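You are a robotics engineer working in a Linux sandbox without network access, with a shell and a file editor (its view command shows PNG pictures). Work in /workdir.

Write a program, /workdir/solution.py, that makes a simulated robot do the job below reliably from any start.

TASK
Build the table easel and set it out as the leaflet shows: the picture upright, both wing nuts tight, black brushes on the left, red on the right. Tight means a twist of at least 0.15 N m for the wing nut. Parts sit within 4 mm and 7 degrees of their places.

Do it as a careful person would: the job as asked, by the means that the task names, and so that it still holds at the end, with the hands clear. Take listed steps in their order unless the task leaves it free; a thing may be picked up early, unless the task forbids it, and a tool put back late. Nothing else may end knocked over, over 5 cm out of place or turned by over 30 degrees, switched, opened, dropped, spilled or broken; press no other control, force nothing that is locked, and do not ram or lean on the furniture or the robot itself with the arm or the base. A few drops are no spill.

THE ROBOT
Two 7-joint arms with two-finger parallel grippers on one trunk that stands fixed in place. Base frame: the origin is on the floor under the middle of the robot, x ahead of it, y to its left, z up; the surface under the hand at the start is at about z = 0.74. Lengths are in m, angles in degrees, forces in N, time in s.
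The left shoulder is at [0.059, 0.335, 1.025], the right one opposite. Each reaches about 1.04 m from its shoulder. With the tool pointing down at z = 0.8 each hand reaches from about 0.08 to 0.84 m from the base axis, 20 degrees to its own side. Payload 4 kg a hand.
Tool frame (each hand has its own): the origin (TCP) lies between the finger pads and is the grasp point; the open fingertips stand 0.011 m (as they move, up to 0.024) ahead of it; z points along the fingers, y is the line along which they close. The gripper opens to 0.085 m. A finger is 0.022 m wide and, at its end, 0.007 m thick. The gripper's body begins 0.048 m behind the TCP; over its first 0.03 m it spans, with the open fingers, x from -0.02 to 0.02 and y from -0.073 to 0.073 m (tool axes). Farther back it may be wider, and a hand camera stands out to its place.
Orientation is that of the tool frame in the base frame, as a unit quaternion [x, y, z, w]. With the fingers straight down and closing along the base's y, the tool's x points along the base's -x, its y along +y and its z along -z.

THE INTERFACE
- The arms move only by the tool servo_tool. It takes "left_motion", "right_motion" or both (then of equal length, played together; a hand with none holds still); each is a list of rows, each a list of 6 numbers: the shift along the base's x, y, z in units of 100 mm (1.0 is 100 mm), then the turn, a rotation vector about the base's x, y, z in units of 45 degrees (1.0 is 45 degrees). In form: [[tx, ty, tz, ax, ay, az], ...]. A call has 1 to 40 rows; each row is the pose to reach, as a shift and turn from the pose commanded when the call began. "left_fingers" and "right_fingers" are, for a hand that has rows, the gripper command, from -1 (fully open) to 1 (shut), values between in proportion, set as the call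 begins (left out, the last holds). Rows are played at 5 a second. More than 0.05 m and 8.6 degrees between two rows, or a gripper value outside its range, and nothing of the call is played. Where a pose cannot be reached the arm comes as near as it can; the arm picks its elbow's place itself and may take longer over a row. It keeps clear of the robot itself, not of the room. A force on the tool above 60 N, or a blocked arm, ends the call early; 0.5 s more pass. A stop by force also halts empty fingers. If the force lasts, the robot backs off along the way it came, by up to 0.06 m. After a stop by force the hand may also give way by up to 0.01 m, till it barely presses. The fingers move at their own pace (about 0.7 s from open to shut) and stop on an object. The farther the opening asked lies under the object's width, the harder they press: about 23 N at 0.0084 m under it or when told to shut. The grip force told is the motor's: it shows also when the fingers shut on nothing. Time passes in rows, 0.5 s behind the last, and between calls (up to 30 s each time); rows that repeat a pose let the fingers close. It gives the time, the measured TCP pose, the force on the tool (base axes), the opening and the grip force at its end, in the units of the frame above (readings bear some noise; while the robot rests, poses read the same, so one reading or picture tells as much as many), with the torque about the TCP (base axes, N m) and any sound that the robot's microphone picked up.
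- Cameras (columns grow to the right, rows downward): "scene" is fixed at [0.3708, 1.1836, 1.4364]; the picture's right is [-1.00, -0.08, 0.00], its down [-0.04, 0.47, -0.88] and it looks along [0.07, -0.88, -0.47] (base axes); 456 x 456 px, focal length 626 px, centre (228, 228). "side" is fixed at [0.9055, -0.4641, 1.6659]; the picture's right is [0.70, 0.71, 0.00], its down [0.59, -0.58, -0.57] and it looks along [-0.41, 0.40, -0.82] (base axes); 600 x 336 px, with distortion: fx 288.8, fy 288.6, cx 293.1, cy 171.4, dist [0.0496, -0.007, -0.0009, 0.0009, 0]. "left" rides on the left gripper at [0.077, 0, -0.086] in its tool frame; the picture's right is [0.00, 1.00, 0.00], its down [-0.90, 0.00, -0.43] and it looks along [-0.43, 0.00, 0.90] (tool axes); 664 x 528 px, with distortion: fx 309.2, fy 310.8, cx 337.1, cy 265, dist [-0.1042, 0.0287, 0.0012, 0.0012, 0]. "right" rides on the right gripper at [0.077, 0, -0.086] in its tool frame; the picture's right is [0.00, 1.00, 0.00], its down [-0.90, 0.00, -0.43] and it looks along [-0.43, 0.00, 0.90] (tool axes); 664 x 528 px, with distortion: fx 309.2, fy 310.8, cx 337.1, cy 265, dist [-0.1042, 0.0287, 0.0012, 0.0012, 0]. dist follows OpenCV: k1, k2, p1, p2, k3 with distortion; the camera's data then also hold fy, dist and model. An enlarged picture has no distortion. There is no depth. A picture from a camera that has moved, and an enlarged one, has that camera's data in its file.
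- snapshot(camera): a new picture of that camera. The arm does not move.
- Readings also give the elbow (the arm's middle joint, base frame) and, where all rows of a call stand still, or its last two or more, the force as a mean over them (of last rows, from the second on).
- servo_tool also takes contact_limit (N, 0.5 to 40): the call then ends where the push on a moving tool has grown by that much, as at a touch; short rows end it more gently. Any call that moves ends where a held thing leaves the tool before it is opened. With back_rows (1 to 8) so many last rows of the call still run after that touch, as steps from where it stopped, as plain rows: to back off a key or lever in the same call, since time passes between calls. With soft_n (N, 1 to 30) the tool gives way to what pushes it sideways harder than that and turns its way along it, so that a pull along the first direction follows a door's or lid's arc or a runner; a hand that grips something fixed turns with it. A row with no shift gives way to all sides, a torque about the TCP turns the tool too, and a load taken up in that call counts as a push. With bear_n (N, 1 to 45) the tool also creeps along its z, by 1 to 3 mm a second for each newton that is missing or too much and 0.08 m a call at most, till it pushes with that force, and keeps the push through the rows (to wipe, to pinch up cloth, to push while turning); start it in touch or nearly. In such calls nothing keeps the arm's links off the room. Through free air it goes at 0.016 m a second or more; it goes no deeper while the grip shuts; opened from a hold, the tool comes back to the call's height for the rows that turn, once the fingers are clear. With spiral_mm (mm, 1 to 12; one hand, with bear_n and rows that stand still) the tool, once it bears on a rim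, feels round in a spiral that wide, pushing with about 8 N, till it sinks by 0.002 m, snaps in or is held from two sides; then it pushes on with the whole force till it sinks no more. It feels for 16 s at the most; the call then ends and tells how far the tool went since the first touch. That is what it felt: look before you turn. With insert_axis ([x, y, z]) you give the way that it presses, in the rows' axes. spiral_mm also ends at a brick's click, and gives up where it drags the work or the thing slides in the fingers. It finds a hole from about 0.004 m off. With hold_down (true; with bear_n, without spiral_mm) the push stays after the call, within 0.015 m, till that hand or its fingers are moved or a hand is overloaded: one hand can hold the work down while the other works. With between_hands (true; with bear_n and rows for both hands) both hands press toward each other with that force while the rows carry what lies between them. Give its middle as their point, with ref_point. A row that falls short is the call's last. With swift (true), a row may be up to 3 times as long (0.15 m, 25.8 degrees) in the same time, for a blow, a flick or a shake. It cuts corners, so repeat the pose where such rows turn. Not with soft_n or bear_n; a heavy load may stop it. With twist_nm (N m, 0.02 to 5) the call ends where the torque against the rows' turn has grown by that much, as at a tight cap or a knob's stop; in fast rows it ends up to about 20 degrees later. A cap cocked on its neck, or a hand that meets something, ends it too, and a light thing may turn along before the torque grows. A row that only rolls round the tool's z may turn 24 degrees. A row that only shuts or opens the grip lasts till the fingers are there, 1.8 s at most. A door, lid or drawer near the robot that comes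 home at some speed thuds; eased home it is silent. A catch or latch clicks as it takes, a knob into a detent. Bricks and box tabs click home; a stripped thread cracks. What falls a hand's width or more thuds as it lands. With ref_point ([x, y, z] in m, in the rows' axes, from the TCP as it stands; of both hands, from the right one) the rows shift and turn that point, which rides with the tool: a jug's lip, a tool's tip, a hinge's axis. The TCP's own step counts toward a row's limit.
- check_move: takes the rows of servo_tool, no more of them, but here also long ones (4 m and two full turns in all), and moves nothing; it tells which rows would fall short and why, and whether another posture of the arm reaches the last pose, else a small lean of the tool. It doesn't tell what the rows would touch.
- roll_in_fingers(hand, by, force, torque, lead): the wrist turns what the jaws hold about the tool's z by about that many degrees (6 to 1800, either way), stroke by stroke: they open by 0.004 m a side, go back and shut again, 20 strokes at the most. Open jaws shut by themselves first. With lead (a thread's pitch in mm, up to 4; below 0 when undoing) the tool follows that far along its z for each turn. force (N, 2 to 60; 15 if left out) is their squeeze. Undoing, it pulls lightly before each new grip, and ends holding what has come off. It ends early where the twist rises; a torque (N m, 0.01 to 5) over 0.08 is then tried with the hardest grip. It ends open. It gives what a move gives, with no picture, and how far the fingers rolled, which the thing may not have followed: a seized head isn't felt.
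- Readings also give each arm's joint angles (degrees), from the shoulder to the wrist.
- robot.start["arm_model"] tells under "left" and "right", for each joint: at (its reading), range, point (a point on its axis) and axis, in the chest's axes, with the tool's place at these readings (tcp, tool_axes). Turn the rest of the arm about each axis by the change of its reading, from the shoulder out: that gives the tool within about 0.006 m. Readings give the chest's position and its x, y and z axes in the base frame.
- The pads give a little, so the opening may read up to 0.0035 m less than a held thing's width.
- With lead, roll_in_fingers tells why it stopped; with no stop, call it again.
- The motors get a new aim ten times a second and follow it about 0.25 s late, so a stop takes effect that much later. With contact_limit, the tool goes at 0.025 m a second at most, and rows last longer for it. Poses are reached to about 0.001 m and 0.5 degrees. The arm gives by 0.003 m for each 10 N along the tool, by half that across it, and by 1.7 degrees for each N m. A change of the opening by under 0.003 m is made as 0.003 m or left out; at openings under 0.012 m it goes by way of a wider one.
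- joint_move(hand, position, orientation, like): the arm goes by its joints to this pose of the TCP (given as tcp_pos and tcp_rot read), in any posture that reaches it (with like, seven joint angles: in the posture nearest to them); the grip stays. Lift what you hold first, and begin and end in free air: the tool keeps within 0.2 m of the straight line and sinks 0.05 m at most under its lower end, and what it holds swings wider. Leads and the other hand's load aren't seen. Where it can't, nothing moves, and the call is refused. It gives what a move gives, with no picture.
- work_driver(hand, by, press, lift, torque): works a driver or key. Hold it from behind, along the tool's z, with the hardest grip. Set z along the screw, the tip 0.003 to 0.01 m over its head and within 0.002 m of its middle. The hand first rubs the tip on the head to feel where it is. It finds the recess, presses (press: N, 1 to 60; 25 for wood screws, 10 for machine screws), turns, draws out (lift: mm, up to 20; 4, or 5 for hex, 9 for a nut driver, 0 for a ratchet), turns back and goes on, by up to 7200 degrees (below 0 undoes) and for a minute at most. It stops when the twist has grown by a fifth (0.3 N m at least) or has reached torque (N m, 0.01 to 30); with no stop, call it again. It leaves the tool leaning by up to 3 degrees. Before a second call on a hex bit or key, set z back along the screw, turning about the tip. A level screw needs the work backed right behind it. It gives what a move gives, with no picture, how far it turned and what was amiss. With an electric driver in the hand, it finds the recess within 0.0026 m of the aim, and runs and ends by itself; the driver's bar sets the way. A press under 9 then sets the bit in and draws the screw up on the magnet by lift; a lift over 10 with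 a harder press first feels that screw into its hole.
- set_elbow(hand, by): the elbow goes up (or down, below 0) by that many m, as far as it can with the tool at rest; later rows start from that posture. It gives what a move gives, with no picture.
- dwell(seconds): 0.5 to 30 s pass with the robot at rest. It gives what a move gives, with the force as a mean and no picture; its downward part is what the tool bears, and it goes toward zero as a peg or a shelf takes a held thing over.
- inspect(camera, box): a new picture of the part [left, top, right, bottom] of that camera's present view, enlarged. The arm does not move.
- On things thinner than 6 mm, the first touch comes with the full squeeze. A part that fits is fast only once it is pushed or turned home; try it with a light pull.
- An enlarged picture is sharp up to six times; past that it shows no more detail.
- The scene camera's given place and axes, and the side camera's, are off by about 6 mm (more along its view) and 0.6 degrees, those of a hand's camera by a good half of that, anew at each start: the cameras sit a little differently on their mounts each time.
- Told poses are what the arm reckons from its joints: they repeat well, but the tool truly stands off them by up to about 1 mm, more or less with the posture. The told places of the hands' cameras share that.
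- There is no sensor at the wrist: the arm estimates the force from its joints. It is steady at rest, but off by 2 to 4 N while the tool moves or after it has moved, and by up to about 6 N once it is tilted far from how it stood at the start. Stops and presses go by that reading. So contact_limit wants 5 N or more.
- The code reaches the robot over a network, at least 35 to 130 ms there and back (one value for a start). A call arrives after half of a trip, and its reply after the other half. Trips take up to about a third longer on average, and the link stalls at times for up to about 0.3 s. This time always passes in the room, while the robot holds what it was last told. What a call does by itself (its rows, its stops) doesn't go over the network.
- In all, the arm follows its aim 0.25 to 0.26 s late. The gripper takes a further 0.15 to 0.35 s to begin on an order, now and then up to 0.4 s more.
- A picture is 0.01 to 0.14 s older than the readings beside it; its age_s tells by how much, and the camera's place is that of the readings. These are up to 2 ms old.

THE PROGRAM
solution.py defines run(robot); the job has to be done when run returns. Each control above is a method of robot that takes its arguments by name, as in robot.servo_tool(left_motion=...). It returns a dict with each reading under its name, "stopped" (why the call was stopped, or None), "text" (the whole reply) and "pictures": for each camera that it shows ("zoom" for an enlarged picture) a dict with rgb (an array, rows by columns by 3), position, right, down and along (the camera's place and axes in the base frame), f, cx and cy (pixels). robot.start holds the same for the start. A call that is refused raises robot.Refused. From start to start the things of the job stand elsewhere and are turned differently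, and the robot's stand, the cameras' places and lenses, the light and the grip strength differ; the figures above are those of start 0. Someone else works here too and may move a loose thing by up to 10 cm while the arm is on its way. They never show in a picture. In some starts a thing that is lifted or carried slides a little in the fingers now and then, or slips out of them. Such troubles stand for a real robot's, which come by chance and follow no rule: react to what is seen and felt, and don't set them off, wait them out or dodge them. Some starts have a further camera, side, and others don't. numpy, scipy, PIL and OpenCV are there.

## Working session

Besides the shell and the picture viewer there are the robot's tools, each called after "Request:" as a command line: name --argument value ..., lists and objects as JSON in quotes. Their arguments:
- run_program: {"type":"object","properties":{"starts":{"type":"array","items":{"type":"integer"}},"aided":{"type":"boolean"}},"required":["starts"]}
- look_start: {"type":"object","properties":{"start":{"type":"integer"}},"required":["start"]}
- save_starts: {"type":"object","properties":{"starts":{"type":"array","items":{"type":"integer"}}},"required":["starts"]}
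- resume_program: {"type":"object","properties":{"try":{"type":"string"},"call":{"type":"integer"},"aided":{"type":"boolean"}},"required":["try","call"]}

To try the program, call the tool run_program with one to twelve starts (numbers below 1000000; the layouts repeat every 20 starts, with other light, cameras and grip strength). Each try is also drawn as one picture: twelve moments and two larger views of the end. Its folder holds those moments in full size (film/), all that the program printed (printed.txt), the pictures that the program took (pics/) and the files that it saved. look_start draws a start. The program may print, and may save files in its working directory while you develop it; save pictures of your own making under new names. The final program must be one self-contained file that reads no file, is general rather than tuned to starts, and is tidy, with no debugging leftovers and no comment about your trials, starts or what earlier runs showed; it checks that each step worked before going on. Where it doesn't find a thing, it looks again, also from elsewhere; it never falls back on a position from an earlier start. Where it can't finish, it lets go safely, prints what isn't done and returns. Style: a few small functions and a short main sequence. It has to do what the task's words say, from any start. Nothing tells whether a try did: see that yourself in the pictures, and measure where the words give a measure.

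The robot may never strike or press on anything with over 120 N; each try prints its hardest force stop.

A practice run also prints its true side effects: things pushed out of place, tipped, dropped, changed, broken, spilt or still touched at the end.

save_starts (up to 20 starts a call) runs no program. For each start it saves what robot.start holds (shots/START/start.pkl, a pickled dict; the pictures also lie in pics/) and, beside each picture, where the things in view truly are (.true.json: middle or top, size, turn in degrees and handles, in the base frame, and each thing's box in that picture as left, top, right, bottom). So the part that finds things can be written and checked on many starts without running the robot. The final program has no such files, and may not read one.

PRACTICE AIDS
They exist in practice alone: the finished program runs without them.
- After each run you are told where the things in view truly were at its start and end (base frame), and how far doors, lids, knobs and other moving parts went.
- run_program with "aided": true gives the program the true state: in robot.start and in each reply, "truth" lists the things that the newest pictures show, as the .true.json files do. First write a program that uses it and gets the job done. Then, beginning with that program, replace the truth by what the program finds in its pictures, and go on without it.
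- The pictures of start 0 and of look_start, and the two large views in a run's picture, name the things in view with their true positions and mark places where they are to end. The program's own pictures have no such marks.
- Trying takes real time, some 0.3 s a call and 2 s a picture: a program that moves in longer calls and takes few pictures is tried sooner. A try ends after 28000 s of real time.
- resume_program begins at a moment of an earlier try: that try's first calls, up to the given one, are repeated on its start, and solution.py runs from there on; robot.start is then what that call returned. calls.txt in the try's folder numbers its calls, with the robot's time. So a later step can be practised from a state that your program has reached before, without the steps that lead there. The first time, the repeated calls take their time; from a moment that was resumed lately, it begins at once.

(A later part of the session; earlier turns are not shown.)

Request:
run_program --starts '[80,102,103,106,109,116,117,108,111,112,114,118]'

```text
start 80: the program ran to its end; ended at 2762 s after 1470 calls; force stops 0; side effects: none; picture: runs/037_start80/film.png
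truly, at the start (base frame, m): easel base middle [0.531, 0.049, 0.77], turned -86.0 degrees; easel upright middle [0.656, 0.425, 0.859], turned -89.0 degrees; ledge peg middle [0.484, -0.165, 0.761], turned -90.0 degrees; steel washer middle [0.48, -0.265, 0.756], turned -90.0 degrees; blue water pot middle [0.358, -0.309, 0.761], turned 43.0 degrees; easel upright middle [0.657, 0.305, 0.859], turned -89.0 degrees; ledge peg middle [0.484, -0.215, 0.761], turned -90.0 degrees; steel washer middle [0.48, -0.315, 0.756], turned -90.0 degrees; blue water pot middle [0.731, -0.359, 0.761], turned 106.0 degrees; easel ledge middle [0.549, 0.364, 0.757], turned -89.0 degrees; painted landscape block middle [0.604, 0.364, 0.798], turned -89.0 degrees; easel clamp bar middle [0.484, 0.363, 0.758], turned -89.0 degrees; easel head rail middle [0.421, 0.362, 0.758], turned -89.0 degrees; four well china palette middle [0.541, -0.24, 0.754], turned -90.0 degrees; black mop paintbrush middle [0.658, -0.165, 0.83], turned -90.0 degrees; black mop paintbrush middle [0.658, -0.265, 0.83], turned -90.0 degrees
truly, at the end (base frame, m): easel base middle [0.535, 0.047, 0.77], turned -84.0 degrees; easel upright middle [0.615, -0.005, 0.875], turned -84.0 degrees; ledge peg middle [0.586, 0.112, 0.815], turned -94.0 degrees; steel washer middle [0.637, -0.003, 0.976], turned -112.0 degrees; blue water pot middle [0.485, -0.07, 0.781], turned 49.0 degrees; easel upright middle [0.603, 0.114, 0.875], turned -84.0 degrees; ledge peg middle [0.598, -0.007, 0.815], turned -90.0 degrees; steel washer middle [0.625, 0.116, 0.976], turned -113.0 degrees; blue water pot middle [0.462, 0.152, 0.781], turned 128.0 degrees; easel ledge middle [0.594, 0.052, 0.833], turned -84.0 degrees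; painted landscape block middle [0.597, 0.052, 0.891], turned -84.0 degrees; easel clamp bar middle [0.617, 0.055, 0.944], turned -84.0 degrees; easel head rail middle [0.63, 0.056, 0.97], turned -84.0 degrees; four well china palette middle [0.472, 0.041, 0.768], turned -84.0 degrees; black mop paintbrush middle [0.594, 0.182, 0.844], turned -55.0 degrees; black mop paintbrush middle [0.54, 0.176, 0.844], turned -50.0 degrees
all done
[1470 2762s] real 4.62e+03 cpu 630

start 102: the program ran to its end; ended at 2191 s after 1376 calls; force stops 0; side effects: none; picture: runs/037_start102/film.png
truly, at the start (base frame, m): easel base middle [0.61, -0.09, 0.77], turned -89.0 degrees; easel upright middle [0.695, 0.259, 0.859], turned -91.0 degrees; ledge peg middle [0.534, -0.315, 0.761], turned -90.0 degrees; steel washer middle [0.53, -0.415, 0.756], turned -90.0 degrees; blue water pot middle [0.794, -0.44, 0.761], turned 78.0 degrees; easel upright middle [0.693, 0.139, 0.859], turned -91.0 degrees; ledge peg middle [0.534, -0.365, 0.761], turned -90.0 degrees; steel washer middle [0.53, -0.465, 0.756], turned -90.0 degrees; blue water pot middle [0.412, -0.382, 0.761], turned -49.0 degrees; easel ledge middle [0.586, 0.201, 0.757], turned -91.0 degrees; painted landscape block middle [0.641, 0.2, 0.798], turned -91.0 degrees; easel clamp bar middle [0.521, 0.202, 0.758], turned -91.0 degrees; easel head rail middle [0.458, 0.203, 0.758], turned -91.0 degrees; four well china palette middle [0.591, -0.39, 0.754], turned -90.0 degrees; black mop paintbrush middle [0.708, -0.315, 0.83], turned -90.0 degrees; black mop paintbrush middle [0.708, -0.415, 0.83], turned -90.0 degrees
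truly, at the end (base frame, m): easel base middle [0.574, -0.095, 0.77], turned -88.0 degrees; easel upright middle [0.651, -0.151, 0.875], turned -88.0 degrees; ledge peg middle [0.634, -0.152, 0.815], turned -94.0 degrees; steel washer middle [0.668, -0.031, 0.976], turned 9.0 degrees; blue water pot middle [0.517, -0.209, 0.781], turned 79.0 degrees; easel upright middle [0.646, -0.032, 0.875], turned -87.0 degrees; ledge peg middle [0.629, -0.033, 0.815], turned -96.0 degrees; steel washer middle [0.673, -0.15, 0.976], turned -63.0 degrees; blue water pot middle [0.507, 0.015, 0.781], turned -46.0 degrees; easel ledge middle [0.633, -0.092, 0.833], turned -88.0 degrees; painted landscape block middle [0.637, -0.093, 0.891], turned -88.0 degrees; easel clamp bar middle [0.657, -0.091, 0.944], turned -88.0 degrees; easel head rail middle [0.67, -0.091, 0.97], turned -88.0 degrees; four well china palette middle [0.511, -0.098, 0.768], turned -88.0 degrees; black mop paintbrush middle [0.641, 0.036, 0.844], turned -88.0 degrees; black mop paintbrush middle [0.586, 0.034, 0.844], turned -87.0 degrees
all done
[1376 2191s] real 3.48e+03 cpu 191

start 103: the program ran to its end; ended at 2251 s after 1363 calls; force stops 0; side effects: none; picture: runs/037_start103/film.png
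truly, at the start (base frame, m): easel base middle [0.477, -0.024, 0.77], turned -89.0 degrees; easel upright middle [0.556, 0.352, 0.859], turned -88.0 degrees; ledge peg middle [0.373, -0.301, 0.761], turned -85.0 degrees; steel washer middle [0.378, -0.401, 0.756], turned -85.0 degrees; blue water pot middle [0.646, -0.299, 0.761], turned 161.0 degrees; easel upright middle [0.56, 0.232, 0.859], turned -88.0 degrees; ledge peg middle [0.378, -0.351, 0.761], turned -85.0 degrees; steel washer middle [0.383, -0.451, 0.756], turned -85.0 degrees; blue water pot middle [0.279, -0.163, 0.761], turned -103.0 degrees; easel ledge middle [0.45, 0.289, 0.757], turned -88.0 degrees; painted landscape block middle [0.505, 0.291, 0.798], turned -88.0 degrees; easel clamp bar middle [0.385, 0.287, 0.758], turned -88.0 degrees; easel head rail middle [0.322, 0.285, 0.758], turned -88.0 degrees; four well china palette middle [0.437, -0.371, 0.754], turned -85.0 degrees; black mop paintbrush middle [0.547, -0.286, 0.83], turned -85.0 degrees; black mop paintbrush middle [0.556, -0.385, 0.83], turned -85.0 degrees
truly, at the end (base frame, m): easel base middle [0.479, -0.022, 0.77], turned -90.0 degrees; easel upright middle [0.554, -0.082, 0.875], turned -90.0 degrees; ledge peg middle [0.536, -0.082, 0.815], turned -87.0 degrees; steel washer middle [0.576, -0.082, 0.976], turned -88.0 degrees; blue water pot middle [0.418, -0.134, 0.781], turned 162.0 degrees; easel upright middle [0.553, 0.038, 0.875], turned -90.0 degrees; ledge peg middle [0.536, 0.038, 0.815], turned -79.0 degrees; steel washer middle [0.576, 0.038, 0.976], turned -91.0 degrees; blue water pot middle [0.416, 0.09, 0.781], turned -118.0 degrees; easel ledge middle [0.538, -0.022, 0.833], turned -90.0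 degrees; painted landscape block middle [0.541, -0.022, 0.891], turned -90.0 degrees; easel clamp bar middle [0.562, -0.022, 0.944], turned -90.0 degrees; easel head rail middle [0.575, -0.023, 0.97], turned -90.0 degrees; four well china palette middle [0.415, -0.022, 0.768], turned -90.0 degrees; black mop paintbrush middle [0.55, 0.106, 0.844], turned -60.0 degrees; black mop paintbrush middle [0.496, 0.106, 0.844], turned 0.0 degrees
all done
[1363 2251s] real 3.9e+03 cpu 341

start 106: the program ran to its end; ended at 2433 s after 1412 calls; force stops 0; side effects: none; picture: runs/037_start106/film.png
truly, at the start (base frame, m): easel base middle [0.515, -0.038, 0.77], turned -82.0 degrees; easel upright middle [0.595, 0.343, 0.859], turned -90.0 degrees; ledge peg middle [0.434, -0.265, 0.761], turned -90.0 degrees; steel washer middle [0.43, -0.365, 0.756], turned -90.0 degrees; blue water pot middle [0.504, -0.518, 0.761], turned 138.0 degrees; easel upright middle [0.595, 0.223, 0.859], turned -90.0 degrees; ledge peg middle [0.434, -0.315, 0.761], turned -90.0 degrees; steel washer middle [0.43, -0.415, 0.756], turned -90.0 degrees; blue water pot middle [0.692, -0.444, 0.761], turned -175.0 degrees; easel ledge middle [0.487, 0.283, 0.757], turned -90.0 degrees; painted landscape block middle [0.542, 0.283, 0.798], turned -90.0 degrees; easel clamp bar middle [0.647, 0.289, 0.752], turned -95.0 degrees; easel head rail middle [0.359, 0.284, 0.758], turned -90.0 degrees; four well china palette middle [0.491, -0.34, 0.754], turned -90.0 degrees; black mop paintbrush middle [0.608, -0.265, 0.83], turned -90.0 degrees; black mop paintbrush middle [0.608, -0.365, 0.83], turned -90.0 degrees
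truly, at the end (base frame, m): easel base middle [0.527, -0.037, 0.77], turned -82.0 degrees; easel upright middle [0.593, 0.032, 0.875], turned -82.0 degrees; ledge peg middle [0.576, 0.029, 0.815], turned -82.0 degrees; steel washer middle [0.631, -0.084, 0.976], turned -117.0 degrees; blue water pot middle [0.451, 0.065, 0.781], turned 145.0 degrees; easel upright middle [0.609, -0.086, 0.875], turned -82.0 degrees; ledge peg middle [0.592, -0.089, 0.815], turned -92.0 degrees; steel washer middle [0.615, 0.035, 0.976], turned -111.0 degrees; blue water pot middle [0.48, -0.156, 0.781], turned -152.0 degrees; easel ledge middle [0.586, -0.029, 0.833], turned -82.0 degrees; painted landscape block middle [0.589, -0.029, 0.891], turned -82.0 degrees; easel clamp bar middle [0.609, -0.026, 0.944], turned -82.0 degrees; easel head rail middle [0.622, -0.025, 0.97], turned -82.0 degrees; four well china palette middle [0.464, -0.046, 0.768], turned -82.0 degrees; black mop paintbrush middle [0.582, 0.099, 0.844], turned -82.0 degrees; black mop paintbrush middle [0.528, 0.092, 0.844], turned -83.0 degrees
all done
[1412 2433s] real 4.22e+03 cpu 479

start 109: the program ran to its end; ended at 2373 s after 1398 calls; force stops 0; side effects: none; picture: runs/037_start109/film.png
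truly, at the start (base frame, m): easel base middle [0.604, 0.015, 0.77], turned -95.0 degrees; easel upright middle [0.705, 0.39, 0.859], turned -89.0 degrees; ledge peg middle [0.534, -0.215, 0.761], turned -90.0 degrees; steel washer middle [0.53, -0.315, 0.756], turned -90.0 degrees; blue water pot middle [0.438, -0.079, 0.761], turned -130.0 degrees; easel upright middle [0.706, 0.27, 0.859], turned -89.0 degrees; ledge peg middle [0.534, -0.265, 0.761], turned -90.0 degrees; steel washer middle [0.53, -0.365, 0.756], turned -90.0 degrees; blue water pot middle [0.654, -0.495, 0.761], turned -88.0 degrees; easel ledge middle [0.598, 0.329, 0.757], turned -89.0 degrees; painted landscape block middle [0.653, 0.329, 0.798], turned -89.0 degrees; easel clamp bar middle [0.533, 0.328, 0.758], turned -89.0 degrees; easel head rail middle [0.47, 0.327, 0.758], turned -89.0 degrees; four well china palette middle [0.591, -0.29, 0.754], turned -90.0 degrees; black mop paintbrush middle [0.708, -0.215, 0.83], turned -90.0 degrees; black mop paintbrush middle [0.708, -0.315, 0.83], turned -90.0 degrees
truly, at the end (base frame, m): easel base middle [0.583, 0.019, 0.77], turned -94.0 degrees; easel upright middle [0.654, -0.045, 0.875], turned -94.0 degrees; ledge peg middle [0.637, -0.044, 0.815], turned -103.0 degrees; steel washer middle [0.684, 0.072, 0.976], turned -124.0 degrees; blue water pot middle [0.529, 0.135, 0.781], turned -134.0 degrees; easel upright middle [0.662, 0.074, 0.875], turned -94.0 degrees; ledge peg middle [0.644, 0.075, 0.815], turned -102.0 degrees; steel washer middle [0.676, -0.047, 0.976], turned -121.0 degrees; blue water pot middle [0.515, -0.088, 0.781], turned -88.0 degrees; easel ledge middle [0.642, 0.015, 0.833], turned -94.0 degrees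; painted landscape block middle [0.646, 0.015, 0.891], turned -94.0 degrees; easel clamp bar middle [0.666, 0.014, 0.944], turned -94.0 degrees; easel head rail middle [0.679, 0.013, 0.97], turned -94.0 degrees; four well china palette middle [0.52, 0.023, 0.768], turned -94.0 degrees; black mop paintbrush middle [0.663, 0.142, 0.844], turned -88.0 degrees; black mop paintbrush middle [0.61, 0.146, 0.844], turned -64.0 degrees
all done
[1398 2373s] real 4.15e+03 cpu 431

start 116: the program ran to its end; ended at 2175 s after 1338 calls; force stops 0; side effects: none; picture: runs/037_start116/film.png
truly, at the start (base frame, m): easel base middle [0.404, -0.036, 0.77], turned -83.0 degrees; easel upright middle [0.508, 0.32, 0.859], turned -90.0 degrees; ledge peg middle [0.334, -0.265, 0.761], turned -90.0 degrees; steel washer middle [0.33, -0.365, 0.756], turned -90.0 degrees; blue water pot middle [0.553, -0.504, 0.761], turned 86.0 degrees; easel upright middle [0.508, 0.2, 0.859], turned -90.0 degrees; ledge peg middle [0.334, -0.315, 0.761], turned -90.0 degrees; steel washer middle [0.33, -0.415, 0.756], turned -90.0 degrees; blue water pot middle [0.283, -0.361, 0.767], turned -100.0 degrees; easel ledge middle [0.4, 0.26, 0.757], turned -90.0 degrees; painted landscape block middle [0.455, 0.26, 0.798], turned -90.0 degrees; easel clamp bar middle [0.335, 0.26, 0.758], turned -90.0 degrees; easel head rail middle [0.272, 0.26, 0.758], turned -90.0 degrees; four well china palette middle [0.391, -0.34, 0.754], turned -90.0 degrees; black mop paintbrush middle [0.508, -0.265, 0.83], turned -90.0 degrees; black mop paintbrush middle [0.508, -0.365, 0.83], turned -90.0 degrees
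truly, at the end (base frame, m): easel base middle [0.405, -0.035, 0.77], turned -83.0 degrees; easel upright middle [0.486, -0.085, 0.875], turned -83.0 degrees; ledge peg middle [0.454, 0.031, 0.815], turned -83.0 degrees; steel washer middle [0.508, -0.083, 0.976], turned -151.0 degrees; blue water pot middle [0.329, 0.069, 0.781], turned 79.0 degrees; easel upright middle [0.471, 0.033, 0.875], turned -83.0 degrees; ledge peg middle [0.469, -0.087, 0.815], turned -81.0 degrees; steel washer middle [0.493, 0.036, 0.976], turned -84.0 degrees; blue water pot middle [0.357, -0.153, 0.781], turned -109.0 degrees; easel ledge middle [0.463, -0.028, 0.833], turned -83.0 degrees; painted landscape block middle [0.467, -0.027, 0.891], turned -83.0 degrees; easel clamp bar middle [0.487, -0.025, 0.944], turned -83.0 degrees; easel head rail middle [0.5, -0.024, 0.97], turned -83.0 degrees; four well china palette middle [0.341, -0.042, 0.768], turned -83.0 degrees; black mop paintbrush middle [0.461, 0.101, 0.844], turned -82.0 degrees; black mop paintbrush middle [0.407, 0.094, 0.844], turned -172.0 degrees
all done
[1338 2174s] real 3.46e+03 cpu 285

start 117: the program ran to its end; ended at 2941 s after 1595 calls; force stops 0; side effects: none; picture: runs/037_start117/film.png
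truly, at the start (base frame, m): easel base middle [0.575, 0.006, 0.77], turned -90.0 degrees; easel upright middle [0.691, 0.365, 0.859], turned -88.0 degrees; ledge peg middle [0.534, -0.215, 0.761], turned -90.0 degrees; steel washer middle [0.53, -0.315, 0.756], turned -90.0 degrees; blue water pot middle [0.75, -0.1, 0.761], turned -166.0 degrees; easel upright middle [0.695, 0.245, 0.859], turned -88.0 degrees; ledge peg middle [0.534, -0.265, 0.761], turned -90.0 degrees; steel washer middle [0.53, -0.365, 0.756], turned -90.0 degrees; blue water pot middle [0.786, -0.334, 0.761], turned -146.0 degrees; easel ledge middle [0.585, 0.302, 0.757], turned -88.0 degrees; painted landscape block middle [0.64, 0.304, 0.798], turned -88.0 degrees; easel clamp bar middle [0.926, 0.293, 0.747], turned -74.0 degrees; easel head rail middle [0.457, 0.299, 0.758], turned -88.0 degrees; four well china palette middle [0.591, -0.29, 0.754], turned -90.0 degrees; black mop paintbrush middle [0.708, -0.215, 0.83], turned -90.0 degrees; black mop paintbrush middle [0.708, -0.315, 0.83], turned -90.0 degrees
truly, at the end (base frame, m): easel base middle [0.536, 0.004, 0.77], turned -90.0 degrees; easel upright middle [0.611, -0.056, 0.875], turned -90.0 degrees; ledge peg middle [0.593, -0.055, 0.815], turned 19.0 degrees; steel washer middle [0.632, -0.056, 0.976], turned -120.0 degrees; blue water pot middle [0.473, 0.116, 0.781], turned -165.0 degrees; easel upright middle [0.61, 0.063, 0.875], turned -90.0 degrees; ledge peg middle [0.593, 0.063, 0.815], turned -100.0 degrees; steel washer middle [0.633, 0.063, 0.976], turned -88.0 degrees; blue water pot middle [0.474, -0.107, 0.781], turned -138.0 degrees; easel ledge middle [0.595, 0.004, 0.833], turned -90.0 degrees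; painted landscape block middle [0.599, 0.005, 0.891], turned -90.0 degrees; easel clamp bar middle [0.619, 0.004, 0.944], turned -90.0 degrees; easel head rail middle [0.632, 0.004, 0.97], turned -90.0 degrees; four well china palette middle [0.472, 0.004, 0.768], turned -90.0 degrees; black mop paintbrush middle [0.609, 0.131, 0.844], turned -98.0 degrees; black mop paintbrush middle [0.553, 0.131, 0.844], turned -67.0 degrees
all done
[1595 2940s] real 4.65e+03 cpu 579

start 108: the program did not end by itself; ended at 1687 s after 1081 calls; force stops 0; side effects: none; picture: runs/037_start108/film.png
truly, at the start (base frame, m): easel base middle [0.464, 0.117, 0.77], turned -96.0 degrees; easel upright middle [0.537, 0.486, 0.859], turned -90.0 degrees; ledge peg middle [0.384, -0.115, 0.761], turned -90.0 degrees; steel washer middle [0.38, -0.215, 0.756], turned -90.0 degrees; blue water pot middle [0.282, -0.007, 0.761], turned -87.0 degrees; easel upright middle [0.537, 0.366, 0.859], turned -90.0 degrees; ledge peg middle [0.384, -0.165, 0.761], turned -90.0 degrees; steel washer middle [0.38, -0.265, 0.756], turned -90.0 degrees; blue water pot middle [0.301, -0.386, 0.761], turned 60.0 degrees; easel ledge middle [0.429, 0.425, 0.757], turned -90.0 degrees; painted landscape block middle [0.484, 0.426, 0.798], turned -90.0 degrees; easel clamp bar middle [0.364, 0.425, 0.758], turned -90.0 degrees; easel head rail middle [0.301, 0.425, 0.758], turned -90.0 degrees; four well china palette middle [0.441, -0.19, 0.754], turned -90.0 degrees; black mop paintbrush middle [0.558, -0.115, 0.83], turned -90.0 degrees; black mop paintbrush middle [0.558, -0.215, 0.83], turned -90.0 degrees
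truly, at the end (base frame, m): easel base middle [0.465, 0.117, 0.77], turned -96.0 degrees; easel upright middle [0.533, 0.05, 0.875], turned -96.0 degrees; ledge peg middle [0.528, 0.17, 0.815], turned -112.0 degrees; steel washer middle [0.555, 0.047, 0.976], turned -120.0 degrees; blue water pot middle [0.261, 0.18, 0.762], turned 60.0 degrees; easel upright middle [0.545, 0.169, 0.875], turned -96.0 degrees; ledge peg middle [0.516, 0.051, 0.815], turned -107.0 degrees; steel washer middle [0.567, 0.166, 0.976], turned -119.0 degrees; blue water pot middle [0.301, -0.386, 0.761], turned 60.0 degrees; easel ledge middle [0.523, 0.111, 0.833], turned -96.0 degrees; painted landscape block middle [0.527, 0.111, 0.891], turned -96.0 degrees; easel clamp bar middle [0.547, 0.108, 0.944], turned -96.0 degrees; easel head rail middle [0.56, 0.106, 0.97], turned -96.0 degrees; four well china palette middle [0.401, 0.124, 0.768], turned -95.0 degrees; black mop paintbrush middle [0.558, -0.115, 0.83], turned -90.0 degrees; black mop paintbrush middle [0.558, -0.215, 0.83], turned -90.0 degrees

start 111: the program ran to its end; ended at 2739 s after 1479 calls; force stops 0; side effects: none; picture: runs/037_start111/film.png
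truly, at the start (base frame, m): easel base middle [0.489, -0.042, 0.77], turned -86.0 degrees; easel upright middle [0.597, 0.347, 0.859], turned -81.0 degrees; ledge peg middle [0.409, -0.266, 0.761], turned -90.0 degrees; steel washer middle [0.406, -0.366, 0.756], turned -90.0 degrees; blue water pot middle [0.666, -0.124, 0.761], turned -69.0 degrees; easel upright middle [0.615, 0.229, 0.859], turned -81.0 degrees; ledge peg middle [0.41, -0.316, 0.761], turned -90.0 degrees; steel washer middle [0.406, -0.416, 0.756], turned -90.0 degrees; blue water pot middle [0.723, -0.428, 0.761], turned 20.0 degrees; easel ledge middle [0.5, 0.272, 0.757], turned -81.0 degrees; painted landscape block middle [0.554, 0.28, 0.798], turned -81.0 degrees; easel clamp bar middle [0.436, 0.262, 0.758], turned -81.0 degrees; easel head rail middle [0.373, 0.252, 0.758], turned -81.0 degrees; four well china palette middle [0.467, -0.34, 0.754], turned -90.0 degrees; black mop paintbrush middle [0.583, -0.265, 0.83], turned -90.0 degrees; black mop paintbrush middle [0.584, -0.365, 0.83], turned -90.0 degrees
truly, at the end (base frame, m): easel base middle [0.498, -0.043, 0.77], turned -85.0 degrees; easel upright middle [0.568, 0.023, 0.875], turned -85.0 degrees; ledge peg middle [0.551, 0.021, 0.815], turned -85.0 degrees; steel washer middle [0.59, 0.025, 0.976], turned -115.0 degrees; blue water pot middle [0.446, -0.16, 0.781], turned -79.0 degrees; easel upright middle [0.578, -0.096, 0.875], turned -85.0 degrees; ledge peg middle [0.561, -0.097, 0.815], turned -96.0 degrees; steel washer middle [0.6, -0.094, 0.976], turned -120.0 degrees; blue water pot middle [0.427, 0.064, 0.781], turned 70.0 degrees; easel ledge middle [0.557, -0.038, 0.833], turned -85.0 degrees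; painted landscape block middle [0.561, -0.038, 0.891], turned -85.0 degrees; easel clamp bar middle [0.581, -0.035, 0.944], turned -85.0 degrees; easel head rail middle [0.594, -0.034, 0.97], turned -85.0 degrees; four well china palette middle [0.435, -0.049, 0.768], turned -85.0 degrees; black mop paintbrush middle [0.56, 0.091, 0.844], turned -84.0 degrees; black mop paintbrush middle [0.505, 0.086, 0.844], turned -84.0 degrees
all done
[1479 2739s] real 4.89e+03 cpu 814

start 112: the program ran to its end; ended at 2461 s after 1449 calls; force stops 0; side effects: none; picture: runs/037_start112/film.png
truly, at the start (base frame, m): easel base middle [0.382, -0.093, 0.77], turned -94.0 degrees; easel upright middle [0.504, 0.261, 0.859], turned -89.0 degrees; ledge peg middle [0.317, -0.314, 0.761], turned -92.0 degrees; steel washer middle [0.31, -0.413, 0.756], turned -92.0 degrees; blue water pot middle [0.599, -0.435, 0.761], turned 174.0 degrees; easel upright middle [0.507, 0.141, 0.859], turned -89.0 degrees; ledge peg middle [0.316, -0.364, 0.761], turned -92.0 degrees; steel washer middle [0.309, -0.463, 0.756], turned -92.0 degrees; blue water pot middle [0.699, -0.085, 0.761], turned -24.0 degrees; easel ledge middle [0.398, 0.198, 0.757], turned -89.0 degrees; painted landscape block middle [0.453, 0.2, 0.798], turned -89.0 degrees; easel clamp bar middle [0.333, 0.197, 0.758], turned -89.0 degrees; easel head rail middle [0.27, 0.196, 0.758], turned -89.0 degrees; four well china palette middle [0.372, -0.39, 0.754], turned -92.0 degrees; black mop paintbrush middle [0.491, -0.319, 0.83], turned -92.0 degrees; black mop paintbrush middle [0.488, -0.419, 0.83], turned -92.0 degrees
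truly, at the end (base frame, m): easel base middle [0.384, -0.092, 0.77], turned -96.0 degrees; easel upright middle [0.453, -0.158, 0.875], turned -95.0 degrees; ledge peg middle [0.447, -0.038, 0.815], turned -95.0 degrees; steel washer middle [0.475, -0.16, 0.976], turned -89.0 degrees; blue water pot middle [0.334, 0.026, 0.781], turned 168.0 degrees; easel upright middle [0.465, -0.04, 0.875], turned -95.0 degrees; ledge peg middle [0.436, -0.157, 0.815], turned -93.0 degrees; steel washer middle [0.486, -0.042, 0.976], turned -95.0 degrees; blue water pot middle [0.313, -0.197, 0.781], turned -75.0 degrees; easel ledge middle [0.443, -0.098, 0.833], turned -95.0 degrees; painted landscape block middle [0.447, -0.098, 0.891], turned -95.0 degrees; easel clamp bar middle [0.467, -0.1, 0.944], turned -96.0 degrees; easel head rail middle [0.479, -0.101, 0.97], turned -96.0 degrees; four well china palette middle [0.321, -0.086, 0.768], turned -96.0 degrees; black mop paintbrush middle [0.468, 0.029, 0.844], turned -95.0 degrees; black mop paintbrush middle [0.417, 0.036, 0.844], turned -5.0 degrees
all done
[1449 2461s] real 4.15e+03 cpu 436

start 114: the program ran to its end; ended at 2118 s after 1325 calls; force stops 0; side effects: none; picture: runs/037_start114/film.png
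truly, at the start (base frame, m): easel base middle [0.471, 0.124, 0.77], turned -90.0 degrees; easel upright middle [0.557, 0.476, 0.859], turned -94.0 degrees; ledge peg middle [0.384, -0.115, 0.761], turned -90.0 degrees; steel washer middle [0.38, -0.215, 0.756], turned -90.0 degrees; blue water pot middle [0.297, 0.047, 0.761], turned -109.0 degrees; easel upright middle [0.548, 0.357, 0.859], turned -94.0 degrees; ledge peg middle [0.384, -0.165, 0.761], turned -90.0 degrees; steel washer middle [0.38, -0.265, 0.756], turned -90.0 degrees; blue water pot middle [0.557, -0.354, 0.761], turned 128.0 degrees; easel ledge middle [0.445, 0.425, 0.757], turned -94.0 degrees; painted landscape block middle [0.5, 0.42, 0.798], turned -94.0 degrees; easel clamp bar middle [0.38, 0.43, 0.758], turned -94.0 degrees; easel head rail middle [0.317, 0.435, 0.758], turned -94.0 degrees; four well china palette middle [0.441, -0.19, 0.754], turned -90.0 degrees; black mop paintbrush middle [0.558, -0.115, 0.83], turned -90.0 degrees; black mop paintbrush middle [0.558, -0.215, 0.83], turned -90.0 degrees
truly, at the end (base frame, m): easel base middle [0.471, 0.124, 0.77], turned -90.0 degrees; easel upright middle [0.546, 0.064, 0.875], turned -90.0 degrees; ledge peg middle [0.529, 0.183, 0.815], turned -106.0 degrees; steel washer middle [0.568, 0.064, 0.976], turned -116.0 degrees; blue water pot middle [0.409, 0.235, 0.781], turned -94.0 degrees; easel upright middle [0.546, 0.183, 0.875], turned -90.0 degrees; ledge peg middle [0.528, 0.064, 0.815], turned -100.0 degrees; steel washer middle [0.568, 0.183, 0.976], turned -90.0 degrees; blue water pot middle [0.408, 0.013, 0.781], turned 142.0 degrees; easel ledge middle [0.53, 0.123, 0.833], turned -90.0 degrees; painted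 landscape block middle [0.534, 0.123, 0.891], turned -90.0 degrees; easel clamp bar middle [0.554, 0.124, 0.944], turned -90.0 degrees; easel head rail middle [0.567, 0.124, 0.97], turned -90.0 degrees; four well china palette middle [0.407, 0.125, 0.768], turned -90.0 degrees; black mop paintbrush middle [0.544, 0.251, 0.844], turned -90.0 degrees; black mop paintbrush middle [0.49, 0.251, 0.844], turned -61.0 degrees
all done
[1325 2118s] real 3.51e+03 cpu 279

start 118: the program ran to its end; ended at 2501 s after 1381 calls; force stops 0; side effects: none; picture: runs/037_start118/film.png
truly, at the start (base frame, m): easel base middle [0.566, -0.037, 0.77], turned -85.0 degrees; easel upright middle [0.646, 0.333, 0.859], turned -92.0 degrees; ledge peg middle [0.458, -0.27, 0.761], turned -90.0 degrees; steel washer middle [0.453, -0.37, 0.756], turned -90.0 degrees; blue water pot middle [0.77, -0.377, 0.761], turned -39.0 degrees; easel upright middle [0.643, 0.213, 0.859], turned -92.0 degrees; ledge peg middle [0.457, -0.32, 0.761], turned -90.0 degrees; steel washer middle [0.453, -0.42, 0.756], turned -90.0 degrees; blue water pot middle [0.719, -0.269, 0.761], turned 110.0 degrees; easel ledge middle [0.537, 0.276, 0.757], turned -92.0 degrees; painted landscape block middle [0.592, 0.275, 0.798], turned -92.0 degrees; easel clamp bar middle [0.472, 0.278, 0.758], turned -92.0 degrees; easel head rail middle [0.409, 0.28, 0.758], turned -92.0 degrees; four well china palette middle [0.514, -0.346, 0.754], turned -90.0 degrees; black mop paintbrush middle [0.632, -0.271, 0.83], turned -90.0 degrees; black mop paintbrush middle [0.631, -0.371, 0.83], turned -90.0 degrees
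truly, at the end (base frame, m): easel base middle [0.569, -0.038, 0.77], turned -84.0 degrees; easel upright middle [0.649, -0.089, 0.875], turned -84.0 degrees; ledge peg middle [0.619, 0.027, 0.815], turned -90.0 degrees; steel washer middle [0.659, 0.032, 0.976], turned -92.0 degrees; blue water pot middle [0.519, -0.157, 0.781], turned -36.0 degrees; easel upright middle [0.636, 0.029, 0.875], turned -84.0 degrees; ledge peg middle [0.632, -0.092, 0.815], turned -90.0 degrees; steel washer middle [0.671, -0.087, 0.976], turned -110.0 degrees; blue water pot middle [0.495, 0.066, 0.781], turned 115.0 degrees; easel ledge middle [0.627, -0.032, 0.833], turned -84.0 degrees; painted landscape block middle [0.631, -0.031, 0.891], turned -84.0 degrees; easel clamp bar middle [0.651, -0.029, 0.944], turned -84.0 degrees; easel head rail middle [0.664, -0.028, 0.97], turned -84.0 degrees; four well china palette middle [0.505, -0.045, 0.768], turned -84.0 degrees; black mop paintbrush middle [0.626, 0.097, 0.844], turned -55.0 degrees; black mop paintbrush middle [0.574, 0.093, 0.844], turned -54.0 degrees
all done
[1380 2501s] real 4.59e+03 cpu 609
```

```bash
cd /workdir; ls runs/037_start108; cat runs/037_start108/printed.txt | tail -30; tail -30 runs/037_start108/calls.txt | cut -c1-220; wc dev/*.py
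```

```text
calls.txt
film
film.png
pics
printed.txt
solution.py
1052 1635.5 s snapshot
1053 1640.2 s servo_tool
1054 1642.5 s servo_tool
1055 1642.5 s inspect
1056 1644.9 s servo_tool
1057 1647.0 s servo_tool
1058 1648.6 s servo_tool
1059 1650.8 s servo_tool
1060 1650.8 s inspect
1061 1653.4 s servo_tool
1062 1655.4 s dwell
1063 1660.3 s servo_tool
1064 1661.6 s servo_tool
1065 1664.3 s servo_tool
1066 1664.3 s inspect
1067 1668.1 s joint_move
1068 1671.2 s joint_move
1069 1674.3 s joint_move
1070 1677.4 s joint_move
1071 1678.3 s servo_tool
1072 1679.0 s servo_tool
1073 1679.1 s inspect
1074 1681.5 s servo_tool
1075 1684.1 s servo_tool
1076 1684.2 s snapshot
1077 1684.2 s snapshot
1078 1685.7 s servo_tool
1079 1685.7 s snapshot
1080 1687.4 s servo_tool
1081 1687.5 s snapshot
   245   1302   9944 dev/a_geometry.py
   212   1622  12906 dev/b_view.py
   110    790   6650 dev/c_kin.py
     8     37    622 dev/crop.py
   201   1578  10745 dev/d_parts.py
    78    536   4597 dev/devtail.py
    26     63   1751 dev/dim_base.py
    33     77   2386 dev/dim_left.py
    31     91   2839 dev/dim_right.py
    31    188   2099 dev/droptest.py
   411   2354  20228 dev/e_hand.py
   274   1920  15279 dev/f_survey.py
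    41    352   2841 dev/fake.py
   361   3199  23141 dev/g_grips.py
   175   1122   8845 dev/h_seeing.py
   341   1873  15590 dev/i_handling.py
   146    879   6900 dev/j_nuts.py
   221   1125   9726 dev/k_job.py
    16     35    910 dev/kin.py
    49    398   2527 dev/lib0.py
    17     44    885 dev/m1.py
    13     51    568 dev/main.py
     8     29    307 dev/main_full.py
    14     41    649 dev/mont.py
    66    290   3868 dev/offsim.py
    16     70    797 dev/offstate.py
    28    102   2098 dev/plantest.py
    21     75   1265 dev/show.py
     4     24    297 dev/sub.py
   107    393   6350 dev/tools.py
    28    119   1483 dev/x1.py
    33    130   2349 dev/x2.py
    14     48    829 dev/x3.py
  3379  20957 182271 total
```

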